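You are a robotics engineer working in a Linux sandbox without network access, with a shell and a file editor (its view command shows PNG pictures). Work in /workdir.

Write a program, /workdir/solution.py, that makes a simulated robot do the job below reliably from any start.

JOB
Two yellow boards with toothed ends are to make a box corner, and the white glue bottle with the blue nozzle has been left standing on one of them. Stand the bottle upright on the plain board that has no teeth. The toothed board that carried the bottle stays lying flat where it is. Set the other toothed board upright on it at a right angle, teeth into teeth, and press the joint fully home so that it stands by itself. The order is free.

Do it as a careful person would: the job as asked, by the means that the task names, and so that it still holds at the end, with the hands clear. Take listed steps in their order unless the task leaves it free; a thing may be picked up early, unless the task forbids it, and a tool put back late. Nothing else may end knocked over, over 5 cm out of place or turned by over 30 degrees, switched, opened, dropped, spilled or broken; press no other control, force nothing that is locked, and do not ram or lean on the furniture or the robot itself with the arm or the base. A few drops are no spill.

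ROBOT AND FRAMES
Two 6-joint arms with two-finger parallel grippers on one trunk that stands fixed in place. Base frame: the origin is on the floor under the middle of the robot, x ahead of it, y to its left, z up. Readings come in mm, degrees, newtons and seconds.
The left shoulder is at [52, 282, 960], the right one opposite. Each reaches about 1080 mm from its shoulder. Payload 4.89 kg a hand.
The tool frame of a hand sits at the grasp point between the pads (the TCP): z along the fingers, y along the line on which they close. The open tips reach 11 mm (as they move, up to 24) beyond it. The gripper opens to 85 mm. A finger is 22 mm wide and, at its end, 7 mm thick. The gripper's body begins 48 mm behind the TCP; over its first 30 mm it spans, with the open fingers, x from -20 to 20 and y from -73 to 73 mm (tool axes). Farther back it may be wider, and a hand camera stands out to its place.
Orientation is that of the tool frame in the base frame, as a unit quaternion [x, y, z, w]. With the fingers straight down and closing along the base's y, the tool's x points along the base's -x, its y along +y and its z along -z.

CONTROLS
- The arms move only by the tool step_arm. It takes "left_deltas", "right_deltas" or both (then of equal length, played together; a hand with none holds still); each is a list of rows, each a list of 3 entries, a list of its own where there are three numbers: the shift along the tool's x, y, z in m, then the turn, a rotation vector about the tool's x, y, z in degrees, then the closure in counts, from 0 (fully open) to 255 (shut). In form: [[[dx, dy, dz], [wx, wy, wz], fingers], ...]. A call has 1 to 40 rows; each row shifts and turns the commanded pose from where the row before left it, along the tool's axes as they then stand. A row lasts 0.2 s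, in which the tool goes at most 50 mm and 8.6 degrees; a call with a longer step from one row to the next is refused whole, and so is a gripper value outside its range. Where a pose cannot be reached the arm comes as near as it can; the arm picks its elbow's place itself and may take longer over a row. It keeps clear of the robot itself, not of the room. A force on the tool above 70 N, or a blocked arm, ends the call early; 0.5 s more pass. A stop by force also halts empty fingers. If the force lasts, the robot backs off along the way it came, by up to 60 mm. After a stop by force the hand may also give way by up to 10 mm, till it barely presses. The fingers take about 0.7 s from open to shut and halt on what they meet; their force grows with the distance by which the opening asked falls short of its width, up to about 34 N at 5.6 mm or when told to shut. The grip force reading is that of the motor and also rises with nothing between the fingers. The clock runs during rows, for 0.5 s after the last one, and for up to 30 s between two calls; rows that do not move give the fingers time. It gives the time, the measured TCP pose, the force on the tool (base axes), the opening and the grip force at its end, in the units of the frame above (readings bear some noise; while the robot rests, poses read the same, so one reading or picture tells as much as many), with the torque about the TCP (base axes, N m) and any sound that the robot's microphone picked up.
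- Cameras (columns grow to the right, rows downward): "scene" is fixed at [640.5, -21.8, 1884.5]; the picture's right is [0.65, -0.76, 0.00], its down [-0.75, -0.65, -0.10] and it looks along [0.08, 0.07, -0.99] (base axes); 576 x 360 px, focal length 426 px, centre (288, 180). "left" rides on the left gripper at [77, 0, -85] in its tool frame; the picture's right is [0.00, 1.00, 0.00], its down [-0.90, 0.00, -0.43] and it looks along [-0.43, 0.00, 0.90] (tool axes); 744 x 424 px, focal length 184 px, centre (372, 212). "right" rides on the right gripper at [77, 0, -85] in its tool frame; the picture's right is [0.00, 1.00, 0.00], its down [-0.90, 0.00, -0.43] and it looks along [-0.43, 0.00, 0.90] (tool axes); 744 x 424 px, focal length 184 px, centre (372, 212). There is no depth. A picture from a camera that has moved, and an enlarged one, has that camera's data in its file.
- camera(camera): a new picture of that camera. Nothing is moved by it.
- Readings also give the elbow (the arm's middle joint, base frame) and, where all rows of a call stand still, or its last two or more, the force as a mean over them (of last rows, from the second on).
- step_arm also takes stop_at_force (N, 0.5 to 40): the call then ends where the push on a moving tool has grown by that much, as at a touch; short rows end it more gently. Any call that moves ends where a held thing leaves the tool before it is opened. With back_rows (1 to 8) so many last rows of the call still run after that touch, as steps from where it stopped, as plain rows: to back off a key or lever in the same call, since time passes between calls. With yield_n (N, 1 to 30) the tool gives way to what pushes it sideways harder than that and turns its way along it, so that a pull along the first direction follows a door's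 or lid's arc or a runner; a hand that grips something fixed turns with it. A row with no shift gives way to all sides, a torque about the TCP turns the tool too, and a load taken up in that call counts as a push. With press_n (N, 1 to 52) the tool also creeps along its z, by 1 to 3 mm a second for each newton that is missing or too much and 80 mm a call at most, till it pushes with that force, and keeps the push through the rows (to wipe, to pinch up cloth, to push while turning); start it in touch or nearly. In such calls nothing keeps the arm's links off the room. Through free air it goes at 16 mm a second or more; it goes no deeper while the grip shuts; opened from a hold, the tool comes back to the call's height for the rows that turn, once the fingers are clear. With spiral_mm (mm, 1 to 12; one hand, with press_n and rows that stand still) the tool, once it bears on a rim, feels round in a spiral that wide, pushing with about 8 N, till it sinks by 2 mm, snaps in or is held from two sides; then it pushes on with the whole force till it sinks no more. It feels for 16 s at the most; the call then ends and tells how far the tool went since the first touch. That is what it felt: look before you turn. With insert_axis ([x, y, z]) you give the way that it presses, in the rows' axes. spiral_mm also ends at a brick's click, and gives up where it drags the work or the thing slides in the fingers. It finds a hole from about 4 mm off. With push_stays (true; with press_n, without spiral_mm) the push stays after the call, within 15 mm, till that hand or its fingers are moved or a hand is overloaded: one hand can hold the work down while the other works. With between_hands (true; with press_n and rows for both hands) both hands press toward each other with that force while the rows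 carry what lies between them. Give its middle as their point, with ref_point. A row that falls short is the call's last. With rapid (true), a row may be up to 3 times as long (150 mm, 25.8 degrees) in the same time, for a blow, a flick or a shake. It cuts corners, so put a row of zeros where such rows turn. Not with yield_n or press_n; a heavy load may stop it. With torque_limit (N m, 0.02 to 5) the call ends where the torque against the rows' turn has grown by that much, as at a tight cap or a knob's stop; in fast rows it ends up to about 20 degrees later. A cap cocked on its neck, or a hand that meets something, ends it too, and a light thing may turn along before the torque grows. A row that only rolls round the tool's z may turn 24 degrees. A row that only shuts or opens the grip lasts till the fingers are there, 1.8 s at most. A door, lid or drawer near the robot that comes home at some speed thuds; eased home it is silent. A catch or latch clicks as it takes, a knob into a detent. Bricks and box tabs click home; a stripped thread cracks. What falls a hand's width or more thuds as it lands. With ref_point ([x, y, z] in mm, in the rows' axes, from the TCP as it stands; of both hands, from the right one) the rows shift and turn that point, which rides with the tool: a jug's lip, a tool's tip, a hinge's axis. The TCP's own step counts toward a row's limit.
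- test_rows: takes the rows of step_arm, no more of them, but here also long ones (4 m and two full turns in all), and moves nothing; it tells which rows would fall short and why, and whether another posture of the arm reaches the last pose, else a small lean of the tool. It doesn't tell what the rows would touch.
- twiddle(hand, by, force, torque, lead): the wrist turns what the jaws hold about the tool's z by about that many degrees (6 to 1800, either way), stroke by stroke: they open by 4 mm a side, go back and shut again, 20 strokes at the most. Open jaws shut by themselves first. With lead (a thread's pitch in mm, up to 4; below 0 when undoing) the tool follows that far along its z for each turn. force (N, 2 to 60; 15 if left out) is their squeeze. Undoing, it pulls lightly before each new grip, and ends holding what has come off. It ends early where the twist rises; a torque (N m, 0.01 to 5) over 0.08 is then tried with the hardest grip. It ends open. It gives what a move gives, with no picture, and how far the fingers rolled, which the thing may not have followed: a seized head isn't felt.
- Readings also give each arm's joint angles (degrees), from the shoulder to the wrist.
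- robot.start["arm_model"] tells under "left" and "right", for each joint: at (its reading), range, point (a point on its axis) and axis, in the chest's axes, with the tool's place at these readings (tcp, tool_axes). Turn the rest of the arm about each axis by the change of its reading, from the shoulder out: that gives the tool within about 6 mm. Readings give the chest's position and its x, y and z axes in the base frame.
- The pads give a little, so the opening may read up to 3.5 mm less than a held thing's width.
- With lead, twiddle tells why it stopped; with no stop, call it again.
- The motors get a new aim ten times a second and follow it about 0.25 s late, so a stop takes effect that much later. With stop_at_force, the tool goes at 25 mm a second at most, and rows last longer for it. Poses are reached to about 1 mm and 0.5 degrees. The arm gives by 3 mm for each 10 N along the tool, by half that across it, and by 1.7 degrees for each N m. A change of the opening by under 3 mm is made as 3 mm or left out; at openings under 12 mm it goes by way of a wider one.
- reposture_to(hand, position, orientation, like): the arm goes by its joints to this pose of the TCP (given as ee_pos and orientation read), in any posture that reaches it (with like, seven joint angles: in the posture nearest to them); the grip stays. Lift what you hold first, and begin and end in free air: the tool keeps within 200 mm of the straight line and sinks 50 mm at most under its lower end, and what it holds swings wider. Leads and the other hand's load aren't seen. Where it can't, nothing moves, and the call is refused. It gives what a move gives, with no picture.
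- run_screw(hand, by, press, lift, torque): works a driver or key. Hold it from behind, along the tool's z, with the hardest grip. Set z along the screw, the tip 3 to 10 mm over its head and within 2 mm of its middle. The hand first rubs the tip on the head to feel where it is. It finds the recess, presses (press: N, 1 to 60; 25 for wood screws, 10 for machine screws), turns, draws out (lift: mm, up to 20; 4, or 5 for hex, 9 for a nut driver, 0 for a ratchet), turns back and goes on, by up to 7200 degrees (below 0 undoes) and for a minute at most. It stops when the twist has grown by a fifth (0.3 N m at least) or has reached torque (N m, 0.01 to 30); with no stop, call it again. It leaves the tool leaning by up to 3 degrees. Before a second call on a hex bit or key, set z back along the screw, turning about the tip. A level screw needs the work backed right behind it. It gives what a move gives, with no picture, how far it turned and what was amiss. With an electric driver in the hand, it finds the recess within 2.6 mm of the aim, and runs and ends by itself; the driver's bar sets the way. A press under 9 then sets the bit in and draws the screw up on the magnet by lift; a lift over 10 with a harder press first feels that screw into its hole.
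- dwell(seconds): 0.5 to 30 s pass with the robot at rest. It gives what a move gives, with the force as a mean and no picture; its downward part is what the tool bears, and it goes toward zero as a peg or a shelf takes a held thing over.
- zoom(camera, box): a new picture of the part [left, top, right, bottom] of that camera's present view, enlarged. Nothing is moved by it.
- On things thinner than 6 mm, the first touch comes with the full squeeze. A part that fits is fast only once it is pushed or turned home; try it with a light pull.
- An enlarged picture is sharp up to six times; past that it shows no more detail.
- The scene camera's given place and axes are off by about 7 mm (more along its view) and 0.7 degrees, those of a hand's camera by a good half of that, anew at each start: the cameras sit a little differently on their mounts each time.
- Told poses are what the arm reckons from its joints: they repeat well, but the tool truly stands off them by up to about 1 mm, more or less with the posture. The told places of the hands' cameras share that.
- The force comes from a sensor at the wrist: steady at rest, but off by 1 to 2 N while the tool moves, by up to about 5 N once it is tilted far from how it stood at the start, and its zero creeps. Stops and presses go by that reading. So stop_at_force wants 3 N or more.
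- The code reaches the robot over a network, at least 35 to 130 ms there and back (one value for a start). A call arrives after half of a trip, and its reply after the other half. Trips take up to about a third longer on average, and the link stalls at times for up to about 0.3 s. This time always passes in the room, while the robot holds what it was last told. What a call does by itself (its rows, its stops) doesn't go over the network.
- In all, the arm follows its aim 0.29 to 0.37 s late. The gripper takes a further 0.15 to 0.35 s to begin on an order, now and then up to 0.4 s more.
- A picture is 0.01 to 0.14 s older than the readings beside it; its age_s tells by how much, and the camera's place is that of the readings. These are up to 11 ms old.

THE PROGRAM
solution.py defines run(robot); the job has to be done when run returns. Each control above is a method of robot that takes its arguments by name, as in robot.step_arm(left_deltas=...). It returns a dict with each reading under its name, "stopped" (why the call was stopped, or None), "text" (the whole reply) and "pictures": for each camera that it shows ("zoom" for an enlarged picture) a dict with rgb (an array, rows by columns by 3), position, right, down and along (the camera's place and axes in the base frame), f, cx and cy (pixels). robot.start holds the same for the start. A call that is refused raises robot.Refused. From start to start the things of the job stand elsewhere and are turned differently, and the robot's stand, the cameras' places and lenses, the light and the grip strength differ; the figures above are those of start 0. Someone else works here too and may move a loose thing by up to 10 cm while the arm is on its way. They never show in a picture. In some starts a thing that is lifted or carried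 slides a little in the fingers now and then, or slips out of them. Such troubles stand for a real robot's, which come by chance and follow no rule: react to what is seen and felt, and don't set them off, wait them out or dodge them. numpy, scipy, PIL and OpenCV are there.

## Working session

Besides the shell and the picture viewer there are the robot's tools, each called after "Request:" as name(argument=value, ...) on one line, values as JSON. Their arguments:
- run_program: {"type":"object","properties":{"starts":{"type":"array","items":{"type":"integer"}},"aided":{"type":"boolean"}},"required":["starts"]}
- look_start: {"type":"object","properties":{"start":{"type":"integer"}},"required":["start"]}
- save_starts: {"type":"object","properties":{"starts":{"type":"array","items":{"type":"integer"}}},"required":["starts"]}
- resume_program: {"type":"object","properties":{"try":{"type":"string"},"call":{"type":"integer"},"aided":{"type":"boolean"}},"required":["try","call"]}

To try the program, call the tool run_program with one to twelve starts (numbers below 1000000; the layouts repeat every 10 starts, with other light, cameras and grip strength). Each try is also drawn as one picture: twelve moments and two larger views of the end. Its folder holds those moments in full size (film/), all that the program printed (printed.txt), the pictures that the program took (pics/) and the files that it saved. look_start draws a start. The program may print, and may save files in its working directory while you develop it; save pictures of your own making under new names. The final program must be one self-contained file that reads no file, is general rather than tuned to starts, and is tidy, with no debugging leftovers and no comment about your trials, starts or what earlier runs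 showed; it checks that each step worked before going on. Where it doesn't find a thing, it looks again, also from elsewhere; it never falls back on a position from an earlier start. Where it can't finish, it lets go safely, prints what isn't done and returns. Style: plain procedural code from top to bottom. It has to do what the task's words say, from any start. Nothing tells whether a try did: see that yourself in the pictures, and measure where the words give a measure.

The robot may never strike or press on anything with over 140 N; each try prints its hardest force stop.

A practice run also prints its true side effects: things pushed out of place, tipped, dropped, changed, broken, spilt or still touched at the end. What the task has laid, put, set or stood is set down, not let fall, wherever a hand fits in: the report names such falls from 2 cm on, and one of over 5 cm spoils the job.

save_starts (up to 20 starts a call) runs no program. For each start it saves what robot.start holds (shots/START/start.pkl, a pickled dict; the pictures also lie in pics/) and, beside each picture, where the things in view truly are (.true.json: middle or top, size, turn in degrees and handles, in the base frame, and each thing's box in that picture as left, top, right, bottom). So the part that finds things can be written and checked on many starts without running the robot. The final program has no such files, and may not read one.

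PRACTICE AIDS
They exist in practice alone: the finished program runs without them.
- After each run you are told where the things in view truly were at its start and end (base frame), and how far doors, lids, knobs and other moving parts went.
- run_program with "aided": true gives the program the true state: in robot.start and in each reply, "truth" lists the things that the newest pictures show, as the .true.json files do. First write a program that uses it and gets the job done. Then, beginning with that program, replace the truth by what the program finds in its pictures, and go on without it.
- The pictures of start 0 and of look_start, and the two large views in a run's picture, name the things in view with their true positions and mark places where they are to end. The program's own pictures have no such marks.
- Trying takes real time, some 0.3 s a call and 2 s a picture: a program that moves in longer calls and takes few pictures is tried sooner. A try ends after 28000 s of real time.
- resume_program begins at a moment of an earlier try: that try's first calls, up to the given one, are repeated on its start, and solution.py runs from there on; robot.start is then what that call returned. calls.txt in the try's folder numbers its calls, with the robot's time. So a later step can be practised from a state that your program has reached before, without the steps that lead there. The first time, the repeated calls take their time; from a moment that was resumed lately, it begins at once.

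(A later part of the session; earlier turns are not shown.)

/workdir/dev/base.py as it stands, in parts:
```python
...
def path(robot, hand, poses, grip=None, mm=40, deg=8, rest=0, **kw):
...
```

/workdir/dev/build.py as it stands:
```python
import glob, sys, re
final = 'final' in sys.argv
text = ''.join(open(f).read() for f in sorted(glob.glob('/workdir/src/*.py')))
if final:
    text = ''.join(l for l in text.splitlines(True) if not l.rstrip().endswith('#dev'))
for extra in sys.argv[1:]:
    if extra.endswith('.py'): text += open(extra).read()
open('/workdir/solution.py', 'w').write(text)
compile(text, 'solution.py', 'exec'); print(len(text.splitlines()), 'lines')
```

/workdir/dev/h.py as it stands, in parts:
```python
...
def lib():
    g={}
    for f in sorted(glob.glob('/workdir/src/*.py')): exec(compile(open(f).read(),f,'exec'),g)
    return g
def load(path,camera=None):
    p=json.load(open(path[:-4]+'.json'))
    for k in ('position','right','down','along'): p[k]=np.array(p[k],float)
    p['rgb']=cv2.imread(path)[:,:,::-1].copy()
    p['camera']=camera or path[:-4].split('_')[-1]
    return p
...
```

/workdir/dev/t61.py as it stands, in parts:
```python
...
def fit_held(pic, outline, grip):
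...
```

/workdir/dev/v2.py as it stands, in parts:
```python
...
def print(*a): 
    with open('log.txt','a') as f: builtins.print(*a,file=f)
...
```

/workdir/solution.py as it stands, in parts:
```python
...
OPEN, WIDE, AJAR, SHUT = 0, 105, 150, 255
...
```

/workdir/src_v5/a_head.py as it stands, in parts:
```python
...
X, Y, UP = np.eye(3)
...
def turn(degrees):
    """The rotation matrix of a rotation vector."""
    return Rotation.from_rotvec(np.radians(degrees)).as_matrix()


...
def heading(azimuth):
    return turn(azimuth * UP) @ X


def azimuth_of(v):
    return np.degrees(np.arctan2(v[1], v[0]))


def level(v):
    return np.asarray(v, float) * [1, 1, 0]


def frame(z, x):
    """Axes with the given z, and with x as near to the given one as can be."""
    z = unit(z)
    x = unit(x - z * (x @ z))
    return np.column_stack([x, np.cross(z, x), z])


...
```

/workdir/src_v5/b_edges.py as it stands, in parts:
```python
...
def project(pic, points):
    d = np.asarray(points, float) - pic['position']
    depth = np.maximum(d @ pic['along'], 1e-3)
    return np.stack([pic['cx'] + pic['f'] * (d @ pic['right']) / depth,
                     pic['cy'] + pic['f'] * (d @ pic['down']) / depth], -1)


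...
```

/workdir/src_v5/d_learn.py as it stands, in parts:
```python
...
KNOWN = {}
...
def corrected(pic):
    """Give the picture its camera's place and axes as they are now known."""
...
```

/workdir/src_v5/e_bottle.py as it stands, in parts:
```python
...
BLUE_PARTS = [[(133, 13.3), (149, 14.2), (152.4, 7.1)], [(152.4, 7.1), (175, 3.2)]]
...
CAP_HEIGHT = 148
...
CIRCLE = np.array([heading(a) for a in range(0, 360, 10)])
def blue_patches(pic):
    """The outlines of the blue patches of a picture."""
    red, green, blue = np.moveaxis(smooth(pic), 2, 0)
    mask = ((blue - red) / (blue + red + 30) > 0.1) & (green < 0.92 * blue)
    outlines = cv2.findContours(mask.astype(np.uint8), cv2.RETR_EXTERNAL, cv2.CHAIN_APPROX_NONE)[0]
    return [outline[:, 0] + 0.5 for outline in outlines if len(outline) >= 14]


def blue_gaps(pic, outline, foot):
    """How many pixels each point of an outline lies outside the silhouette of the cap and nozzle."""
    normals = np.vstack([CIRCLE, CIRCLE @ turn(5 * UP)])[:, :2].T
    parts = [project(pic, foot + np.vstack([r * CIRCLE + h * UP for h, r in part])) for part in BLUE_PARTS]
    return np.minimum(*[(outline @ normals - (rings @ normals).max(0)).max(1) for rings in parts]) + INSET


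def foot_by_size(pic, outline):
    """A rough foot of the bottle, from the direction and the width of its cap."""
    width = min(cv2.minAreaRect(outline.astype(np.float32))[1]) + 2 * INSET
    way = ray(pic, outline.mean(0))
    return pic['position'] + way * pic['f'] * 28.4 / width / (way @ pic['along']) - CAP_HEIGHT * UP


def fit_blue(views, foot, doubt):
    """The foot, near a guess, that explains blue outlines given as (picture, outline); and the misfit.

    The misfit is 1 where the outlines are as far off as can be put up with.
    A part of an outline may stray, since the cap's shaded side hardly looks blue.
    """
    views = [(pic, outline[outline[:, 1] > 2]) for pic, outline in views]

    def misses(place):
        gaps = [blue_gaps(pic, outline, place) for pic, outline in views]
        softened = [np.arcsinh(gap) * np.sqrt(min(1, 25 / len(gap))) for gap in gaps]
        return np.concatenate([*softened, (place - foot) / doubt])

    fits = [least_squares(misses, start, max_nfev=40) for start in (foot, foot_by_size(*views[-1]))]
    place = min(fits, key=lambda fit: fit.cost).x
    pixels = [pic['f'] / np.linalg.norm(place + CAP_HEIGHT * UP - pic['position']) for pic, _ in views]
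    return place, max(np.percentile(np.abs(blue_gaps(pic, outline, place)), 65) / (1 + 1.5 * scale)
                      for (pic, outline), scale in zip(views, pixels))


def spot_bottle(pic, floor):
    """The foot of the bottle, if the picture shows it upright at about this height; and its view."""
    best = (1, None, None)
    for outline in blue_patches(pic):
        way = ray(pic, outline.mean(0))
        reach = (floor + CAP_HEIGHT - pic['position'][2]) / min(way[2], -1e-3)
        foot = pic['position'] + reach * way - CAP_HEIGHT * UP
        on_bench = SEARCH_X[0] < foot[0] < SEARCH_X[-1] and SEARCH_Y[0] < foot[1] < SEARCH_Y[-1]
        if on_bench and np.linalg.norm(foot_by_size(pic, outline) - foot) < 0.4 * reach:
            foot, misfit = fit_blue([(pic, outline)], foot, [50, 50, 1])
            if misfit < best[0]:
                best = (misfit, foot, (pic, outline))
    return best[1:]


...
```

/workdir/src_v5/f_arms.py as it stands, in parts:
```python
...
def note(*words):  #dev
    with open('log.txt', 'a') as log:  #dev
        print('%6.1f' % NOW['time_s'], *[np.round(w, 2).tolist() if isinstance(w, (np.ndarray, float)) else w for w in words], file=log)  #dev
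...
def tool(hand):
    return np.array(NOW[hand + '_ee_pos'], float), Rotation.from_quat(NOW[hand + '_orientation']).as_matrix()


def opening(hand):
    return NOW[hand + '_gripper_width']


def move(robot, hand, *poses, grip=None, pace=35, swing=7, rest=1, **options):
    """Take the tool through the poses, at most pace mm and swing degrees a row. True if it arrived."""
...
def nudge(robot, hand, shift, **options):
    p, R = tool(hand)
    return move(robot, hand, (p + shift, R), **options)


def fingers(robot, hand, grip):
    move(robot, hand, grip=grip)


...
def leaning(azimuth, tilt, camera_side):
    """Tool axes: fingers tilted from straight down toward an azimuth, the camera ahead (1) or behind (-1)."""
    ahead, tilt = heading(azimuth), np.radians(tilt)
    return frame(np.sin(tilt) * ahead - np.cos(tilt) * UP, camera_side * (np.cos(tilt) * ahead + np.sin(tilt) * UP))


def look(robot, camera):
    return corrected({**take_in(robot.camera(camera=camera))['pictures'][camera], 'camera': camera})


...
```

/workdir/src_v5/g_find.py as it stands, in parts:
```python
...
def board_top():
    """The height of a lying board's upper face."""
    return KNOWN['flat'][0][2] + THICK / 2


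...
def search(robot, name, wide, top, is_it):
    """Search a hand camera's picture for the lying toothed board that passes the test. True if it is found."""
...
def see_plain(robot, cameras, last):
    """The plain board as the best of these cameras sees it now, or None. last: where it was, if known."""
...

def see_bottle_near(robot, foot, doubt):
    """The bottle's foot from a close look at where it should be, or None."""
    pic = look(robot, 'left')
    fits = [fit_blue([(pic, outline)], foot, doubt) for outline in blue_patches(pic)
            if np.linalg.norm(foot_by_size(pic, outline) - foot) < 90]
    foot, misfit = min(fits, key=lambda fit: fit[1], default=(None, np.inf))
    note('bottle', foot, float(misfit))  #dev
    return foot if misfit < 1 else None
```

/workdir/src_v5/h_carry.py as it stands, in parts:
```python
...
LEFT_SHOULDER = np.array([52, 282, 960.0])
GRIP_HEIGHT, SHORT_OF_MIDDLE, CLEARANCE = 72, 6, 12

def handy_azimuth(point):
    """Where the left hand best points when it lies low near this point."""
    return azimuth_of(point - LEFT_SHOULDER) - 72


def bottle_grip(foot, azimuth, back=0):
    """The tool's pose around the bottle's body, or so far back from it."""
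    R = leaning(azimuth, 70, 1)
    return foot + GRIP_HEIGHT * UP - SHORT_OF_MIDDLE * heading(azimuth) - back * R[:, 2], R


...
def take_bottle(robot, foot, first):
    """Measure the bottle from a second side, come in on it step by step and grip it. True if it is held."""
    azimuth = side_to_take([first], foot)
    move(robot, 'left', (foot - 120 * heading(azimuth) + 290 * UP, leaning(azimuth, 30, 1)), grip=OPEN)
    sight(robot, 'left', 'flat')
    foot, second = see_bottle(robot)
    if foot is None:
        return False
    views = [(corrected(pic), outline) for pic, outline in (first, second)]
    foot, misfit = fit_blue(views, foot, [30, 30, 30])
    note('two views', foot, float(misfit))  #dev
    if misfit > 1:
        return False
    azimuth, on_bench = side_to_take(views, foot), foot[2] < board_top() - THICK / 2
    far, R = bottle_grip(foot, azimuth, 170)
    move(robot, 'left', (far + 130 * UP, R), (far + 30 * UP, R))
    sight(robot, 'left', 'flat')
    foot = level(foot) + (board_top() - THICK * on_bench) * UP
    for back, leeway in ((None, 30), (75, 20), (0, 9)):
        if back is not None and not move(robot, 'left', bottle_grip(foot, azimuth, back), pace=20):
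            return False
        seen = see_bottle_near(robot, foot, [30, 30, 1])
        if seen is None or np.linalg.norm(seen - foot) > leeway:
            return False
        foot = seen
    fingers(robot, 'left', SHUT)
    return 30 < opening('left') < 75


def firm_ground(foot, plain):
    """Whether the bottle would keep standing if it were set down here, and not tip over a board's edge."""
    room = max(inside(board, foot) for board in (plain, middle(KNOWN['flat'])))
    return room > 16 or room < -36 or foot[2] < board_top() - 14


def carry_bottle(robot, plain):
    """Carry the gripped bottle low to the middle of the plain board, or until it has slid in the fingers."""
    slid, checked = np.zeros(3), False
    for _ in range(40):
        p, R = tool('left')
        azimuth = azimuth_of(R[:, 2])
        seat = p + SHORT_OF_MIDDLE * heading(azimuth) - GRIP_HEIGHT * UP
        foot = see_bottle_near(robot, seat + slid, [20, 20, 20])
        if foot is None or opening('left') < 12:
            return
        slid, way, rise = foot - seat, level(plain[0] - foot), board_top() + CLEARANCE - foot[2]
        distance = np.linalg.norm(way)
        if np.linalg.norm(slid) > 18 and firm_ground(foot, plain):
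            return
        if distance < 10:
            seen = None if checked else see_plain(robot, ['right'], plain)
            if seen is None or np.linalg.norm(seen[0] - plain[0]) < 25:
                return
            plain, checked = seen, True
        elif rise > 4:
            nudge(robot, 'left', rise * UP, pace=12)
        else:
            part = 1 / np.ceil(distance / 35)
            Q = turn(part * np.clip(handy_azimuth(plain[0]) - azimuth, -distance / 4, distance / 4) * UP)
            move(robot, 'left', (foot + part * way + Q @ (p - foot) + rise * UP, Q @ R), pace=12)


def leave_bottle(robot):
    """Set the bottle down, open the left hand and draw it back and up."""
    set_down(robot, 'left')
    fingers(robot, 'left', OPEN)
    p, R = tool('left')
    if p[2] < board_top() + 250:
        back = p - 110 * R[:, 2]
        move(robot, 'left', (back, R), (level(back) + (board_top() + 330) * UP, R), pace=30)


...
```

```bash
cd /workdir; cat > dev/t62.py <<'E'
import sys; sys.path.insert(0,'dev')
src=open('dev/t61.py').read().split('for s in (128')[0]; exec(src)
import ast
for run in sys.argv[1:]:
    L=open('runs/%s/log.txt'%run).read().splitlines()
    pics=[load(f) | {'file':f} for f in sorted(glob.glob('runs/%s/pics/*_left.png'%run))]
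    mount=None; print(run); prev=None
    for a,b in zip(L,L[1:]):
        if 'sight left' in a: mount=np.array(ast.literal_eval(a.split('mount ')[1]))
        m=re.search(r'move left (\[.*?\]).* w ([\d.]+)',a); n=re.search(r' bottle (\[.*?\])',b)
        if m and n and float(m.group(2))<70:
            p=np.array(ast.literal_eval(m.group(1)))
            def off(pic):
                R=leaning(azimuth_of(pic['right'])+90,70,1)
                return np.linalg.norm(pic.get('told',[pic['position']])[0]-(p+R@[77,0,-85]))
            ds=[off(q) for q in pics]
            k0=0 if prev is None else prev+1
            cand=[k for k in range(k0,len(pics)) if ds[k]<12]
            if not cand: print('none',min(ds)); continue
            k=cand[0]
            if prev is None or k>prev+1: k=cand[0]+1 if cand[0]+1 in cand else k
            prev=k; pic=pics[k]
            KNOWN['left']=mount; corrected(pic)
            R=leaning(azimuth_of(pic['right'])+90,70,1)
            res=[fit_held(pic,o,(p,R)) for o in blue_patches(pic) if np.linalg.norm(foot_by_size(pic,o)-(p-72*UP))<90]
            v,mf,c=min(res,key=lambda r:r[1])
            print('  ',pic['file'][-12:],round(ds[k],1),v,round(mf,2),c if abs(v[3])>5 else '')
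E
python3 dev/t62.py 035_start128 033_start75 034_start89 034_start91 018_start52 018_start44
```

```text
035_start128
   032_left.png 0.6 [  9.88  -0.38 -74.01   0.41] 0.18 
   035_left.png 1.0 [ 10.21  -0.9  -74.25   0.38] 0.17 
   037_left.png 1.0 [  9.8   -1.07 -73.89  -0.09] 0.14 
   039_left.png 1.1 [ 15.47  -1.08 -85.49  -0.65] 0.16 
   041_left.png 1.2 [ 15.66  -0.83 -85.67  -0.69] 0.17 
   044_left.png 0.7 [  -7.36    1.47 -101.86   30.42] 0.13 [(9.2, 30), (9.2, 30), (9.2, 30), (9.2, 30)]
   046_left.png 0.9 [  -7.54    1.27 -102.01   30.46] 0.14 [(10.7, 30), (10.7, 30), (10.7, 30), (10.7, 30)]
   048_left.png 0.7 [  -7.49    1.47 -101.96   30.41] 0.14 [(9.9, 30), (9.9, 30), (9.9, 30), (9.9, 30)]
033_start75
   032_left.png 0.8 [ 10.09  -0.83 -73.49   1.4 ] 0.1 
   034_left.png 0.5 [  9.9   -0.82 -73.3    1.1 ] 0.1 
   036_left.png 0.4 [  6.4   -1.02 -77.9    2.58] 0.1 
   038_left.png 0.6 [  6.17  -0.76 -77.54   2.43] 0.1 
   041_left.png 0.2 [ -1.25  -0.82 -81.25   0.25] 0.12 
   043_left.png 0.4 [ -1.4   -0.76 -81.55   0.19] 0.12 
   045_left.png 0.2 [ -5.34  -0.9  -84.93   1.26] 0.13 
   069_left.png 0.3 [  7.52  -0.71 -72.6    0.73] 0.11 
   072_left.png 0.3 [  8.39  -0.34 -98.19  -1.07] 0.15 
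   096_left.png 0.9 [  5.01  -0.25 -72.32  -1.35] 0.1 
   099_left.png 1.0 [  4.88  -0.37 -72.45  -1.47] 0.1 
   101_left.png 1.1 [  4.51  -0.24 -72.58  -1.68] 0.1 
   103_left.png 0.9 [  4.76  -0.49 -72.44  -1.84] 0.1 
   105_left.png 0.8 [  5.03  -0.42 -72.45  -1.63] 0.11 
   108_left.png 0.7 [  4.56  -0.23 -72.29  -1.94] 0.11 
   110_left.png 1.0 [  4.34  -0.21 -72.41  -1.83] 0.1 
034_start89
   032_left.png 1.1 [ 10.2    0.91 -73.99   1.95] 0.11 
   035_left.png 1.0 [  5.94   1.11 -85.38  -1.62] 0.13 
   037_left.png 0.8 [  6.2    0.88 -85.58  -1.43] 0.12 
   039_left.png 1.2 [  5.6    1.29 -85.42  -2.23] 0.16 
   041_left.png 0.8 [  5.79   0.97 -85.37  -2.29] 0.17 
   044_left.png 0.8 [  3.42   0.97 -92.03  -0.13] 0.21 
   067_left.png 0.9 [  6.48   0.8  -72.09   0.92] 0.14 
   070_left.png 0.9 [  3.57   0.79 -78.14   0.72] 0.16 
   072_left.png 0.9 [  3.25   0.81 -78.32   0.63] 0.16 
   074_left.png 0.7 [  3.15   0.59 -77.89   0.74] 0.18 
   076_left.png 1.0 [  3.67   0.9  -77.78   0.8 ] 0.19 
   079_left.png 1.1 [  2.99   1.   -78.14   0.46] 0.19 
   081_left.png 1.0 [ -1.12   0.96 -81.75  -0.93] 0.18 
   083_left.png 1.2 [ -1.05   1.12 -81.74  -0.9 ] 0.2 
034_start91
   032_left.png 1.3 [  9.37  -0.9  -73.36   1.68] 0.13 
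   034_left.png 1.6 [  4.81  -0.77 -84.    -2.18] 0.13 
   036_left.png 1.3 [  4.48  -0.49 -84.57  -2.25] 0.13 
   038_left.png 1.2 [  4.37  -0.5  -84.41  -2.55] 0.17 
   041_left.png 1.4 [  4.29  -0.72 -84.13  -2.67] 0.17 
   043_left.png 1.3 [  2.73  -0.85 -89.54  -0.53] 0.2 
   045_left.png 1.0 [  2.25  -0.59 -88.99  -0.42] 0.17 
   047_left.png 1.1 [  2.12  -0.61 -89.52  -0.81] 0.16 
   050_left.png 1.0 [  3.48  -0.6  -89.47   0.57] 0.13 
   052_left.png 1.2 [  0.84  -0.77 -93.52   2.1 ] 0.16 
   054_left.png 1.4 [ -1.18  -0.92 -95.63   3.76] 0.2 
   078_left.png 0.9 [  5.94  -0.7  -72.01   0.49] 0.16 
   080_left.png 0.7 [  5.5   -0.4  -72.13   0.09] 0.15 
   082_left.png 1.2 [  5.46  -1.14 -72.03  -0.55] 0.16 
   084_left.png 1.0 [  4.71  -0.91 -71.96  -0.82] 0.16 
018_start52
   030_left.png 0.8 [  5.57  -0.42 -73.07  -0.15] 0.12 
   032_left.png 0.7 [  5.34  -0.32 -72.87  -0.37] 0.13 
   034_left.png 0.3 [  5.95  -0.41 -72.91  -0.18] 0.13 
   036_left.png 0.6 [  5.42  -0.25 -73.2   -0.64] 0.16 
   039_left.png 0.5 [  2.98  -0.47 -72.72  -2.49] 0.16 
   041_left.png 0.3 [  5.37  -0.65 -73.19  -1.16] 0.12 
   043_left.png 0.4 [  5.56  -0.25 -73.64  -0.91] 0.12 
   045_left.png 1.0 [  5.22   0.07 -73.3   -0.85] 0.13 
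   048_left.png 0.9 [  6.15   0.29 -73.55  -0.54] 0.13 
   050_left.png 1.3 [  13.17    1.96 -106.4    -0.34] 0.42 
   074_left.png 1.5 [  3.43  -0.3  -71.82  -0.07] 0.18 
   077_left.png 1.5 [  3.99  -0.65 -71.81   0.43] 0.17 
   079_left.png 1.6 [  3.42  -0.16 -71.46   0.11] 0.17 
   081_left.png 1.5 [  1.99  -0.43 -76.02  -1.14] 0.2 
   083_left.png 1.4 [  2.15  -0.24 -75.89  -1.07] 0.18 
   086_left.png 1.6 [  2.9    0.06 -76.15  -0.51] 0.22 
   088_left.png 1.4 [  3.14  -0.69 -76.15  -0.27] 0.21 
   090_left.png 1.4 [  1.19  -0.25 -79.88  -1.83] 0.26 
   092_left.png 1.1 [  1.55  -0.2  -79.99  -1.72] 0.25 
018_start44
   029_left.png 1.1 [  7.65  -0.71 -72.49   2.61] 0.11 
   032_left.png 1.3 [  4.7   -0.77 -84.62   0.75] 0.14 
   034_left.png 1.7 [  5.38  -1.   -84.32   1.01] 0.14 
   036_left.png 1.2 [  0.58  -0.17 -91.33  -2.65] 0.17 
   060_left.png 1.7 [  5.21  -1.11 -72.     0.97] 0.11 
   063_left.png 1.9 [  5.03  -0.55 -83.15  -0.3 ] 0.17 
   065_left.png 1.8 [  5.04  -0.95 -82.89  -0.2 ] 0.16 
   067_left.png 1.7 [  4.74  -0.91 -82.98  -0.38] 0.18 
   069_left.png 1.5 [  4.57  -1.21 -83.25  -0.59] 0.19 
   072_left.png 1.4 [  4.53  -1.36 -83.05  -0.52] 0.19 
   074_left.png 1.5 [   4.3     0.11 -114.07    2.8 ] 0.28 
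   098_left.png 0.8 [  6.8   -1.06 -71.92   2.5 ] 0.13 
   100_left.png 0.8 [  6.4   -0.89 -71.81   2.32] 0.12 
   102_left.png 0.6 [  6.31  -1.08 -71.87   2.4 ] 0.12 
   104_left.png 1.2 [  7.31  -1.01 -72.31   2.56] 0.13 
   107_left.png 1.1 [  6.89  -1.39 -72.25   2.66] 0.14 
   109_left.png 0.4 [  6.91  -0.87 -71.79   2.88] 0.15 
   111_left.png 1.5 [  7.19  -1.73 -72.38   2.56] 0.17 
   113_left.png 0.5 [  6.96  -0.96 -71.89   2.79] 0.18 
   116_left.png 0.7 [  8.33  -1.16 -72.33   4.12] 0.2 
   118_left.png 0.9 [  6.95  -1.43 -71.97   2.67] 0.18 
```

```bash
cd /workdir; python3 - <<'E'
import re
def sub(path, old, new):
    t=open(path).read(); assert t.count(old)==1,(path,old); open(path,'w').write(t.replace(old,new))

sub('src/e_bottle.py','''def blue_gaps(pic, outline, foot):
    """How many pixels each point of an outline lies outside the silhouette of the cap and nozzle."""
    normals = np.vstack([CIRCLE, CIRCLE @ turn(5 * UP)])[:, :2].T
    parts = [project(pic, foot + np.vstack([r * CIRCLE + h * UP for h, r in part])) for part in BLUE_PARTS]
''','''def blue_gaps(pic, outline, foot, axes):
    """How many pixels each point of an outline lies outside the silhouette of the cap and nozzle."""
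    normals = np.vstack([CIRCLE, CIRCLE @ turn(5 * UP)])[:, :2].T
    parts = [project(pic, foot + np.vstack([r * CIRCLE + h * UP for h, r in part]) @ axes.T) for part in BLUE_PARTS]
''')
t=open('src/e_bottle.py').read()
a=t.index('def fit_blue('); b=t.index('def spot_bottle(')
t=t[:a]+'''def fit_blue(views, pose_of, guess, doubt, starts):
    """The numbers, near a guess, whose pose of the bottle explains views (picture, blue outline); and the misfit.

    The misfit is 1 where the outlines are as far off as can be put up with.
    A part of an outline may stray, since the cap's shaded side hardly looks blue.
    """
    views = [(pic, outline[outline[:, 1] > 2]) for pic, outline in views]

    def misses(numbers):
        gaps = [blue_gaps(pic, outline, *pose_of(numbers)) for pic, outline in views]
        softened = [np.arcsinh(gap) * np.sqrt(min(1, 25 / len(gap))) for gap in gaps]
        return np.concatenate([*softened, (numbers - guess) / doubt])

    best = min((least_squares(misses, start, max_nfev=40) for start in starts), key=lambda fit: fit.cost).x
    foot, axes = pose_of(best)
    pixels = [pic['f'] / np.linalg.norm(foot + CAP_HEIGHT * axes[:, 2] - pic['position']) for pic, _ in views]
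    return best, max(np.percentile(np.abs(blue_gaps(pic, outline, foot, axes)), 65) / (1 + 1.5 * scale)
                     for (pic, outline), scale in zip(views, pixels))


def fit_standing(views, foot, doubt):
    """The foot of the upright bottle near a guess, and the misfit."""
    return fit_blue(views, lambda place: (place, np.eye(3)), foot, doubt, [foot, foot_by_size(*views[-1])])


'''+t[b:]
t=t.replace('fit_blue([(pic, outline)], foot, [50, 50, 1])','fit_standing([(pic, outline)], foot, [50, 50, 1])')
open('src/e_bottle.py','w').write(t)

t=open('src/g_find.py').read()
a=t.index('def see_bottle_near(')
t=t[:a]+'''def close_views(robot, foot):
    """The left camera's views of blue patches that may be the cap of a bottle with its foot about here."""
    pic = look(robot, 'left')
    return [(pic, outline) for outline in blue_patches(pic) if np.linalg.norm(foot_by_size(pic, outline) - foot) < 90]


def see_bottle_near(robot, foot):
    """The standing bottle's foot from a close look at where it should be, or None."""
    fits = [fit_standing([view], foot, [30, 30, 1]) for view in close_views(robot, foot)]
    foot, misfit = min(fits, key=lambda fit: fit[1], default=(None, np.inf))
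    note('bottle', foot, float(misfit))  #dev
    return foot if misfit < 1 else None


def see_bottle_held(robot):
    """The foot of the bottle in the left hand and the angle by which it leans between the pads, or None twice."""
    p, R = tool('left')

    def pose_of(numbers):
        axes = turn(numbers[3] * R[:, 1]) @ frame(UP, R[:, 2])
        return p + axes @ numbers[:3], axes

    starts = [[6, 0, -72, 0]] + [[6, 0, -100, lean] for lean in (-30, 0, 20, 50)]
    fits = [fit_blue([view], pose_of, [7, 0, -80, 0], [7, 5, 20, 25], starts)
            for view in close_views(robot, p - 90 * UP)]
    numbers, misfit = min(fits, key=lambda fit: fit[1], default=(None, np.inf))
    note('held', numbers, float(misfit))  #dev
    return (pose_of(numbers)[0], numbers[3]) if misfit < 1 else (None, None)
'''
open('src/g_find.py','w').write(t)

sub('src/h_carry.py','fit_blue(views, foot, [30, 30, 30])','fit_standing(views, foot, [30, 30, 30])')
sub('src/h_carry.py','see_bottle_near(robot, foot, [30, 30, 1])','see_bottle_near(robot, foot)')
t=open('src/h_carry.py').read()
a=t.index('def carry_bottle('); b=t.index('def leave_bottle(')
t=t[:a]+'''def carry_bottle(robot, plain):
    """Carry the gripped bottle low and upright to the plain board's middle, or until it has slid in the fingers."""
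    checked = False
    for _ in range(40):
        foot, lean = see_bottle_held(robot)
        if foot is None or opening('left') < 12:
            return
        p, R = tool('left')
        azimuth, tilt = azimuth_of(R[:, 2]), np.degrees(np.arccos(-R[2, 2]))
        slid = np.linalg.norm(bottle_grip(foot, azimuth)[0] - p) > 18 or abs(tilt - GRIP_TILT) > 6
        righting = min(-lean, 85 - tilt)
        way, rise = level(plain[0] - foot), board_top() + CLEARANCE - foot[2]
        distance = np.linalg.norm(way)
        if abs(righting) > 8:
            Q = turn(righting * R[:, 1])
            raised = level(p) + (board_top() + CLEARANCE + (Q @ (p - foot))[2]) * UP
            move(robot, 'left', (raised, R), (raised, Q @ R), pace=12, swing=5)
        elif slid and firm_ground(foot, plain):
            return
        elif distance < 10:
            seen = None if checked else see_plain(robot, ['right'], plain)
            if seen is None or np.linalg.norm(seen[0] - plain[0]) < 25:
                return
            plain, checked = seen, True
        elif rise > 4:
            nudge(robot, 'left', rise * UP, pace=12)
        else:
            part = 1 / np.ceil(distance / 35)
            Q = turn(part * np.clip(handy_azimuth(plain[0]) - azimuth, -distance / 4, distance / 4) * UP)
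            move(robot, 'left', (foot + part * way + Q @ (p - foot) + rise * UP, Q @ R), pace=12)


'''+t[b:]
t=t.replace('GRIP_HEIGHT, SHORT_OF_MIDDLE, CLEARANCE = 72, 6, 12','GRIP_HEIGHT, GRIP_TILT, SHORT_OF_MIDDLE, CLEARANCE = 72, 70, 6, 12').replace('leaning(azimuth, 70, 1)','leaning(azimuth, GRIP_TILT, 1)')
open('src/h_carry.py','w').write(t)
E
cat > dev/f6.py <<'E'

_count = {}
def _first(name):
    _count[name] = _count.get(name, 0) + 1
    return _count[name]
_carry = carry_bottle
CASES = [(40, 100, 0), (30, 106, 10), (84, 90, 6), (55, 90, 6), (45, 102, -6)]
def carry_bottle(robot, plain):
    if _first('carry') == 1:
        tilt, h, short = CASES[int(abs(robot.start['left_ee_pos'][0]) * 10) % len(CASES)]
        foot, lean = see_bottle_held(robot)
        az = azimuth_of(tool('left')[1][:, 2])
        fingers(robot, 'left', OPEN)
        move(robot, 'left', (foot + h * UP - short * heading(az), leaning(az, tilt, 1)), pace=8, swing=5, stop_at_force=4)
        fingers(robot, 'left', SHUT)
        nudge(robot, 'left', 10 * UP)
        move(robot, 'left', (tool('left')[0], leaning(az, 70, 1)), swing=5)
        note('FAULT lean', 70 - tilt, h, short)
    return _carry(robot, plain)
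def join_boards(robot):
    return True
_run = run
def run(robot):
    _count.clear()
    _run(robot)
E
python3 - <<'E'
import sys; sys.path.insert(0,'/workdir/dev')
from h import *
g=lib(); globals().update({k:v for k,v in g.items() if not k.startswith('__')})
R=leaning(-90,70,1); Q=turn(-30*R[:,1]); print(np.degrees(np.arccos(-(Q@R)[2,2])))
E
python3 dev/build.py dev/f6.py
```

```text
39.99999999999999
1324 lines
```

Request:
run_program(starts=[128,1,2,3,4,5,6,7,9,10])

```text
start 128: the program ran to its end; ended at 99 s after 87 calls; force stops 0; side effects: none; picture: runs/037_start128/film.png
truly, at the start (base frame, mm): glue bottle middle [760.0, 80.0, 976.0], turned -90.0 degrees; uncut blank middle [822.0, 318.0, 879.0], turned 52.0 degrees; yellow pine side board middle [747.0, 40.0, 879.0], turned -90.0 degrees
truly, at the end (base frame, mm): glue bottle middle [826.0, 309.0, 976.0], turned -70.0 degrees; uncut blank middle [822.0, 318.0, 879.0], turned 52.0 degrees; yellow pine side board middle [747.0, 40.0, 879.0], turned -90.0 degrees; yellow pine end board middle [915.0, -183.0, 879.0], turned 90.0 degrees

start 1: the program ran to its end; ended at 99 s after 89 calls; force stops 0; side effects: none; picture: runs/037_start1/film.png
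truly, at the start (base frame, mm): glue bottle middle [710.0, -20.0, 976.0], turned -90.0 degrees; uncut blank middle [798.0, 259.0, 879.0], turned 178.0 degrees; yellow pine side board middle [697.0, -60.0, 879.0], turned -90.0 degrees
truly, at the end (base frame, mm): glue bottle middle [799.0, 256.0, 976.0], turned -74.0 degrees; uncut blank middle [798.0, 259.0, 879.0], turned 178.0 degrees; yellow pine side board middle [697.0, -60.0, 879.0], turned -90.0 degrees; yellow pine end board middle [865.0, -283.0, 879.0], turned 90.0 degrees

start 2: the program ran to its end; ended at 162 s after 145 calls; force stops 0; side effects: none; picture: runs/037_start2/film.png
truly, at the start (base frame, mm): glue bottle middle [760.0, 30.0, 976.0], turned -90.0 degrees; uncut blank middle [809.0, 482.0, 879.0], turned -72.0 degrees; yellow pine side board middle [747.0, -10.0, 879.0], turned -90.0 degrees; yellow pine end board middle [915.0, -233.0, 879.0], turned 90.0 degrees
truly, at the end (base frame, mm): glue bottle middle [812.0, 481.0, 976.0], turned -61.0 degrees; uncut blank middle [809.0, 482.0, 879.0], turned -72.0 degrees; yellow pine side board middle [747.0, -10.0, 879.0], turned -90.0 degrees; yellow pine end board middle [915.0, -233.0, 879.0], turned 90.0 degrees

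start 3: the program ran to its end; ended at 96 s after 87 calls; force stops 0; side effects: none; picture: runs/037_start3/film.png
truly, at the start (base frame, mm): glue bottle middle [710.0, 30.0, 976.0], turned -90.0 degrees; uncut blank middle [762.0, 277.0, 879.0], turned -152.0 degrees; yellow pine side board middle [697.0, -10.0, 879.0], turned -90.0 degrees
truly, at the end (base frame, mm): glue bottle middle [766.0, 270.0, 976.0], turned -73.0 degrees; uncut blank middle [762.0, 277.0, 879.0], turned -152.0 degrees; yellow pine side board middle [697.0, -10.0, 879.0], turned -90.0 degrees; yellow pine end board middle [865.0, -233.0, 879.0], turned 90.0 degrees

start 4: the program ran to its end; ended at 103 s after 97 calls; force stops 0; side effects: none; picture: runs/037_start4/film.png
truly, at the start (base frame, mm): glue bottle middle [660.0, -20.0, 976.0], turned -90.0 degrees; uncut blank middle [744.0, 406.0, 879.0], turned -60.0 degrees; yellow pine side board middle [647.0, -60.0, 879.0], turned -90.0 degrees; yellow pine end board middle [815.0, -283.0, 879.0], turned 90.0 degrees
truly, at the end (base frame, mm): glue bottle middle [745.0, 406.0, 976.0], turned -63.0 degrees; uncut blank middle [744.0, 406.0, 879.0], turned -60.0 degrees; yellow pine side board middle [647.0, -60.0, 879.0], turned -90.0 degrees; yellow pine end board middle [815.0, -283.0, 879.0], turned 90.0 degrees

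start 5: the program ran to its end; ended at 102 s after 89 calls; force stops 0; side effects: none; picture: runs/037_start5/film.png
truly, at the start (base frame, mm): glue bottle middle [710.0, -20.0, 976.0], turned -90.0 degrees; uncut blank middle [745.0, 256.0, 879.0], turned 89.0 degrees; yellow pine side board middle [697.0, -60.0, 879.0], turned -90.0 degrees; yellow pine end board middle [865.0, -283.0, 879.0], turned 90.0 degrees
truly, at the end (base frame, mm): glue bottle middle [748.0, 255.0, 976.0], turned -74.0 degrees; uncut blank middle [746.0, 256.0, 879.0], turned 89.0 degrees; yellow pine side board middle [697.0, -60.0, 879.0], turned -90.0 degrees; yellow pine end board middle [865.0, -283.0, 879.0], turned 90.0 degrees

start 6: the program ran to its end; ended at 108 s after 91 calls; force stops 0; side effects: none; picture: runs/037_start6/film.png
truly, at the start (base frame, mm): glue bottle middle [760.0, 80.0, 976.0], turned -90.0 degrees; uncut blank middle [863.0, 329.0, 879.0], turned 109.0 degrees; yellow pine side board middle [747.0, 40.0, 879.0], turned -90.0 degrees
truly, at the end (base frame, mm): glue bottle middle [864.0, 329.0, 976.0], turned -68.0 degrees; uncut blank middle [863.0, 329.0, 879.0], turned 109.0 degrees; yellow pine side board middle [747.0, 40.0, 879.0], turned -90.0 degrees; yellow pine end board middle [915.0, -183.0, 879.0], turned 90.0 degrees

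start 7: the program ran to its end; ended at 140 s after 117 calls; force stops 0; side effects: none; picture: runs/037_start7/film.png
truly, at the start (base frame, mm): glue bottle middle [710.0, 30.0, 976.0], turned -90.0 degrees; uncut blank middle [854.0, 377.0, 879.0], turned 51.0 degrees; yellow pine side board middle [697.0, -10.0, 879.0], turned -90.0 degrees; yellow pine end board middle [865.0, -233.0, 879.0], turned 90.0 degrees
truly, at the end (base frame, mm): glue bottle middle [860.0, 369.0, 976.0], turned -72.0 degrees; uncut blank middle [854.0, 377.0, 879.0], turned 51.0 degrees; yellow pine side board middle [697.0, -10.0, 879.0], turned -90.0 degrees; yellow pine end board middle [865.0, -233.0, 879.0], turned 90.0 degrees

start 9: the program ran to its end; ended at 94 s after 87 calls; force stops 0; side effects: none; picture: runs/037_start9/film.png
truly, at the start (base frame, mm): glue bottle middle [710.0, 30.0, 976.0], turned -90.0 degrees; uncut blank middle [761.0, 308.0, 879.0], turned -148.0 degrees; yellow pine side board middle [697.0, -10.0, 879.0], turned -90.0 degrees
truly, at the end (base frame, mm): glue bottle middle [761.0, 307.0, 976.0], turned -71.0 degrees; uncut blank middle [761.0, 308.0, 879.0], turned -148.0 degrees; yellow pine side board middle [697.0, -10.0, 879.0], turned -90.0 degrees; yellow pine end board middle [865.0, -233.0, 879.0], turned 90.0 degrees

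start 10: the program ran to its end; ended at 155 s after 135 calls; force stops 0; side effects: none; picture: runs/037_start10/film.png
truly, at the start (base frame, mm): glue bottle middle [710.0, 30.0, 976.0], turned -90.0 degrees; uncut blank middle [760.0, 303.0, 879.0], turned 12.0 degrees; yellow pine side board middle [697.0, -10.0, 879.0], turned -90.0 degrees; yellow pine end board middle [865.0, -233.0, 879.0], turned 90.0 degrees
truly, at the end (base frame, mm): glue bottle middle [761.0, 301.0, 976.0], turned -73.0 degrees; uncut blank middle [760.0, 303.0, 879.0], turned 12.0 degrees; yellow pine side board middle [697.0, -10.0, 879.0], turned -90.0 degrees; yellow pine end board middle [865.0, -233.0, 879.0], turned 90.0 degrees
```

```bash
cd /workdir; for s in 128 1 2 3 4 5 6 7 9 10; do echo == $s; grep -A9 FAULT runs/037_start$s/log.txt | cut -c1-150 | grep -v "^--"; done | head -120; grep -h held runs/037_start*/log.txt | wc -l
```

```text
== 128
  37.1 FAULT lean 40 106 10
  37.1 held [-1.67, -1.35, -101.45, 20.17] 0.19
  39.4 move left [760.1, 92.6, 1001.0] off [-0.1, 0.1, -0.6] [-0.07, 0.33, -0.17] F [-2.8, 2.2, -0.5] w 41.2 
  39.4 held [-1.98, -1.35, -101.04, -0.01] 0.2
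  41.2 move left [760.1, 92.0, 993.1] off [0.0, -0.6, 40.1] [-0.0, 0.15, -0.07] F [-3.1, 1.8, 0.4] w 41.2 stopped in row 5 (left hand): the force on t
  42.9 move left [760.2, 91.9, 993.4] off [0.1, -0.1, 0.3] [0.0, -0.15, 0.07] F [-3.1, 1.7, 2.6] w 85.2 
  45.8 move left [759.0, 177.2, 1218.2] off [-0.72, 1.42, 0.04] [0.11, 0.04, -0.11] F [-2.9, 1.2, 2.2] w 85.2 
  49.9 move left [599.6, 219.1, 1229.4] off [-0.4, -0.9, -0.6] [-0.29, -0.15, 0.29] F [1.3, -0.6, -0.9] w 85.2 
  49.9 plain left [821.97, 315.39, 878.63] -> [821.05, 317.75, 878.66] -127.79 0.92
  49.9 survey [821.05, 317.75, 878.63] [762.12, 42.42, 885.24]
== 1
  35.2 FAULT lean 30 100 0
  35.2 held [5.75, -0.75, -99.21, 36.59] 0.14
  38.1 move left [708.0, -21.2, 999.9] off [-0.2, -0.5, -0.25] [-0.49, -0.37, -0.1] F [-3.4, -1.9, -3.5] w 41.1 
  38.1 held [5.69, -1.25, -98.34, 0.4] 0.12
  40.0 move left [708.6, -20.7, 991.1] off [0.6, 0.5, 39.2] [0.41, 0.41, -0.04] F [-3.0, -1.7, -2.5] w 41.1 stopped in row 5 (left hand): the force on
  41.5 move left [708.7, -20.7, 991.4] off [0.1, 0.0, 0.3] [-0.08, -0.08, 0.02] F [-3.1, -1.8, -0.5] w 85.2 
  44.2 move left [708.4, 39.9, 1218.5] off [-1.0, 0.24, -0.44] [0.0, -0.16, 0.05] F [-2.9, -1.8, -1.1] w 85.2 
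  48.2 move left [599.5, 219.5, 1230.5] off [-0.5, -0.5, 0.5] [-0.02, -0.01, 0.11] F [0.8, -0.2, 0.2] w 85.2 
  48.2 plain left [796.08, 257.85, 879.42] -> [797.85, 257.4, 879.17] 178.31 0.95
  48.2 survey [797.85, 257.4, 879.42] [710.4, -11.47, 885.5]
== 2
  33.7 FAULT lean 15 90 6
  33.7 held [5.68, -1.09, -90.72, 14.4] 0.19
  35.6 move left [759.5, 36.1, 991.4] off [0.2, 0.0, -0.03] [-0.24, 0.09, -0.12] F [1.6, 1.1, -2.5] w 41.2 
  35.6 held [5.42, -0.94, -90.85, -0.07] 0.12
  37.5 move left [759.6, 35.4, 980.0] off [0.1, -0.7, 36.6] [0.04, 0.04, 0.07] F [1.5, 1.9, -2.0] w 41.2 stopped in row 6 (left hand): the force on th
  39.2 move left [759.1, 36.4, 980.4] off [-0.5, 1.0, 0.4] [0.07, -0.07, 0.04] F [1.5, 1.5, 0.5] w 85.1 
  42.2 move left [760.4, 127.2, 1218.4] off [0.66, 0.01, -0.32] [0.07, 0.07, -0.04] F [0.9, 1.2, -0.6] w 85.1 
  46.5 move left [600.2, 219.8, 1230.5] off [0.2, -0.2, 0.5] [-0.09, -0.01, -0.13] F [-0.7, -0.4, -0.5] w 85.1 
  46.5 plain left [807.84, 482.71, 879.19] -> [809.33, 481.31, 878.58] 107.64 0.97
  46.5 survey [809.33, 481.31, 879.19] [760.91, 25.34, 885.33]
== 3
  33.6 FAULT lean 15 90 6
  33.6 held [15.8, -2.34, -90.07, 15.52] 0.25
  35.7 move left [706.6, 45.2, 990.4] off [-1.0, -0.8, -0.09] [0.42, 0.18, -0.33] F [2.9, 0.7, -1.0] w 41.2 
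  35.7 held [14.69, -2.02, -90.13, -1.34] 0.21
  37.8 move left [707.2, 44.9, 979.0] off [0.6, -0.3, 36.6] [-0.29, 0.07, -0.04] F [2.4, 0.3, -0.9] w 41.2 stopped in row 6 (left hand): the force on 
  39.3 move left [707.1, 44.5, 978.4] off [-0.1, -0.4, -0.6] [0.07, -0.07, 0.04] F [2.3, 0.5, 1.8] w 85.2 
  42.2 move left [706.8, 135.4, 1219.6] off [-0.23, 1.38, 1.19] [0.0, 0.0, 0.0] F [2.2, 1.0, 1.4] w 85.2 
  46.5 move left [600.2, 219.5, 1229.4] off [0.2, -0.5, -0.6] [0.0, -0.26, 0.0] F [1.1, -0.4, -0.3] w 85.2 
  46.5 plain left [761.09, 281.55, 878.89] -> [761.08, 277.18, 878.48] -152.02 0.88
  46.5 survey [761.08, 277.18, 878.89] [710.01, 26.75, 884.83]
== 4
  32.8 FAULT lean 15 90 6
  32.8 held [17.53, -0.85, -98.95, -4.66] 0.15
  34.0 move left [657.0, -11.3, 990.4] off [-0.2, 0.0, 47.9] [-0.18, -0.09, 0.16] F [0.1, -2.9, -0.6] w 41.1 stopped in row 3 (left hand): the force o
  35.7 move left [657.6, -11.8, 990.4] off [0.6, -0.5, 0.0] [0.0, 0.0, 0.0] F [-0.6, -2.5, -1.6] w 85.1 
  38.8 move left [657.4, 91.8, 1219.4] off [-0.95, 0.11, -0.04] [0.0, 0.0, 0.0] F [-0.9, -1.9, -1.4] w 85.1 
  43.2 move left [600.1, 219.8, 1230.5] off [0.1, -0.2, 0.5] [0.23, -0.15, 0.04] F [-1.6, -0.6, -0.2] w 85.1 
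  43.2 plain left [741.26, 407.62, 879.92] -> [743.84, 405.9, 878.76] 120.41 0.96
  43.2 survey [743.84, 405.9, 879.92] [657.65, -37.25, 885.97]
  47.7 move left [647.3, 81.7, 1176.1] off [0.11, -0.6, 0.13] [-0.21, 0.2, 0.15] F [-0.9, -0.7, -0.1] w 85.1 
  47.7 sight left flat 0.98 0.77 [646.27, -153.46, 879.89] est [645.96, -153.28, 879.81] -90.09 1.0 mount [-1.47, 3.72, -1.71, 0.13, 0.23, 0.13]
== 5
  34.9 FAULT lean -14 90 6
  34.9 held [4.0, 0.7, -90.01, -12.18] 0.16
  36.8 move left [711.5, -14.5, 990.5] off [-0.4, 0.5, 0.58] [-0.12, -0.16, -0.06] F [-0.4, 2.7, -1.6] w 41.2 
  36.8 held [6.66, 0.58, -90.21, 2.4] 0.18
  38.9 move left [711.7, -15.0, 977.9] off [0.2, -0.5, 35.4] [0.05, -0.05, -0.06] F [0.2, 3.1, 2.0] w 41.2 stopped in row 7 (left hand): the force on 
  40.7 move left [711.7, -15.0, 977.9] off [0.0, 0.0, 0.0] [0.11, -0.11, -0.01] F [0.0, 3.1, 1.5] w 84.8 
  44.1 move left [712.1, 94.9, 1217.6] off [0.46, 0.92, -0.31] [-0.11, 0.57, 0.04] F [-0.1, 3.1, 0.5] w 84.8 
  48.9 move left [599.5, 220.1, 1229.5] off [-0.5, 0.1, -0.5] [-0.16, -0.26, 0.2] F [0.3, 0.2, -0.7] w 84.8 
  48.9 plain left [745.05, 256.84, 878.38] -> [746.24, 256.06, 878.93] 88.81 0.9
  48.9 survey [746.24, 256.06, 878.38] [714.89, -25.97, 884.1]
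== 6
  41.1 FAULT lean 40 106 10
  41.1 held [8.37, -0.09, -109.17, 39.12] 0.19
  44.2 move left [761.0, 86.6, 1010.5] off [-0.2, 0.1, 0.5] [-0.2, 0.17, -0.2] F [-0.5, 1.3, -1.3] w 41.3 
  44.2 held [8.26, -0.01, -108.43, 0.02] 0.17
  46.2 move left [760.9, 86.2, 1000.8] off [-0.1, -0.4, 38.3] [-0.0, -0.16, 0.04] F [-1.2, 0.8, -0.8] w 41.3 stopped in row 6 (left hand): the force o
  48.0 move left [761.1, 86.1, 1001.0] off [0.2, -0.1, 0.2] [0.0, 0.0, 0.0] F [-0.9, 0.8, 1.2] w 84.8 
  50.9 move left [760.7, 142.5, 1219.3] off [-0.72, -0.42, 0.47] [0.16, -0.11, 0.2] F [-0.8, 0.3, 1.0] w 84.8 
  54.9 move left [600.0, 219.9, 1229.7] off [0.0, -0.1, -0.3] [0.09, -0.01, 0.13] F [-1.2, 0.7, -1.0] w 84.8 
  54.9 plain left [860.99, 329.01, 879.3] -> [864.49, 329.85, 878.31] 108.94 0.77
  54.9 survey [864.49, 329.85, 879.3] [765.39, 82.45, 885.04]
== 7
  37.0 FAULT lean 30 100 0
  37.0 held [10.39, -1.57, -98.18, 43.49] 0.15
  40.3 move left [708.0, 30.2, 999.5] off [0.2, 0.1, -0.21] [-0.05, 0.09, -0.23] F [-1.2, -0.6, -3.4] w 41.2 
  40.3 held [10.04, -1.87, -97.6, -0.29] 0.14
  42.0 move left [708.2, 29.6, 993.3] off [0.2, -0.6, 41.8] [0.0, 0.0, 0.0] F [-0.5, -0.6, -2.1] w 41.2 stopped in row 5 (left hand): the force on the
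  43.6 move left [708.2, 29.5, 993.6] off [0.0, -0.1, 0.3] [-0.1, -0.06, 0.1] F [-0.5, -0.5, 0.1] w 84.8 
  46.4 move left [706.9, 77.9, 1219.1] off [-0.85, -1.09, -0.43] [0.1, 0.06, -0.1] F [-0.9, -1.3, -0.3] w 84.8 
  50.3 move left [600.4, 219.6, 1230.5] off [0.4, -0.4, 0.5] [0.25, 0.1, -0.07] F [0.7, 0.4, 0.3] w 84.8 
  50.3 plain left [850.36, 378.29, 880.0] -> [853.35, 378.42, 880.2] -128.38 0.93
  50.3 survey [853.35, 378.42, 880.0] [711.36, 52.64, 885.81]
== 9
  34.0 FAULT lean 25 102 -6
  34.0 held [0.08, -0.53, -99.58, 33.1] 0.18
  36.7 move left [708.8, 22.2, 1000.6] off [-0.2, -0.4, 0.66] [-0.04, 0.32, -0.03] F [-0.3, 1.2, -2.7] w 40.7 
  36.7 held [-0.16, -0.35, -98.77, 0.06] 0.16
  38.4 move left [708.9, 21.3, 992.5] off [0.1, -0.9, 39.9] [0.0, 0.0, 0.0] F [-0.4, 1.0, -1.8] w 40.7 stopped in row 5 (left hand): the force on the 
  39.9 move left [709.1, 21.4, 992.7] off [0.2, 0.1, 0.2] [0.0, 0.0, 0.0] F [-0.5, 1.6, 0.4] w 85.1 
  42.5 move left [709.3, 87.4, 1218.0] off [-0.34, 0.04, -0.36] [-0.1, -0.05, 0.1] F [-0.8, 0.9, -0.4] w 85.1 
  46.4 move left [599.2, 219.6, 1230.6] off [-0.8, -0.4, 0.6] [0.11, -0.15, 0.02] F [0.9, -0.7, -0.4] w 85.1 
  46.4 plain left [762.48, 308.75, 878.84] -> [760.41, 307.42, 878.2] -148.25 0.96
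  46.4 survey [760.41, 307.42, 878.84] [710.54, 42.11, 884.89]
== 10
  35.8 FAULT lean 40 106 10
  35.8 held [-1.39, -2.49, -103.37, 20.99] 0.18
  38.1 move left [706.8, 42.3, 1004.0] off [-0.1, -0.4, 0.18] [-0.19, 0.08, 0.14] F [0.0, -0.4, -2.8] w 41.2 
  38.1 held [1.49, -1.79, -104.15, 1.57] 0.13
  39.7 move left [706.6, 42.2, 996.9] off [-0.2, -0.1, 40.9] [0.0, 0.0, 0.0] F [-0.8, 0.0, -2.6] w 41.2 stopped in row 4 (left hand): the force on the
  41.2 move left [706.7, 42.0, 997.4] off [0.1, -0.2, 0.5] [0.11, 0.04, -0.11] F [-0.6, 0.0, -0.6] w 84.9 
  43.9 move left [706.2, 125.8, 1217.5] off [-0.64, 0.51, -0.96] [0.0, 0.0, 0.0] F [-0.5, 0.5, -0.6] w 84.9 
  48.0 move left [600.2, 219.7, 1230.6] off [0.2, -0.3, 0.6] [0.11, -0.15, 0.02] F [0.1, 0.5, 0.5] w 84.9 
  48.0 plain left [757.37, 304.05, 878.93] -> [759.13, 303.15, 878.5] -168.21 0.92
  48.0 survey [759.13, 303.15, 878.93] [708.06, -3.73, 885.15]
160
```

```bash
cd /workdir; cp -r src src_v6; python3 dev/build.py; cat dev/scan.py | head -40
```

```text
1299 lines
import sys,glob,re,numpy as np
for d in sorted(sum([glob.glob('/workdir/runs/'+a+'_*') for a in sys.argv[1:]],[]),key=lambda d:(d.split('/')[-1][:3],int(d.split('start')[1]))):
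    try: L=open(d+'/log.txt').read().splitlines()
    except OSError: print(d,'no log'); continue
    num=lambda l:[float(x) for x in re.findall(r'-?\d+\.?\d*',l)]
    sights=[float(l.split()[4]) for l in L if " sight " in l]
    bott=[num(l) for l in L if ' bottle [' in l]
    up=[l for l in L if ' upright ' in l]
    slides=[]
    for l in up[:-1]:
        v=num(l); dz=v[6]-v[3]; dx=v[4]-v[1]
        if abs(dz)>2.5 or abs(dx)>4 or abs(v[8])>1.5: slides.append('%.0fs z%.0f:%+.0f x%+.0f r%+.0f'%(v[0],v[3],dz,dx,v[8]))
    bs=['%.0fs %+.0f'%(b[0],b[3]-a[3]) for a,b in zip(bott,bott[1:]) if b[3]-a[3]<-3.5]
    J=[l for l in L if ' joint ' in l]
    print(d.split('/')[-1],L[-1].split('END')[-1][:14] if 'END' in L[-1] else 'NOEND',L[-1].split()[0],'surv',sum(' survey ' in l for l in L),'srch',sum(' search ' in l for l in L),'sight %.2f'%min(sights,default=0),
      'plain',min([float(l.split()[-1]) for l in L if ' plain ' in l],default=0),'bmis %.2f'%max([b[4] for b in bott if len(b)>4],default=0),bs,
      'up %.2f'%min([num(l)[10] for l in up],default=0),'nj',len(J),'fl %.2f'%min([float(l.split()[-1]) for l in J],default=0),num(J[-1])[1:4] if J else '',slides,[l.split(':')[1].strip() for l in L if 'heard' in l],
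      'stops',[l.split()[0] for l in L if 'stopped' in l and 'as was asked' not in l and 'as much' not in l])
```

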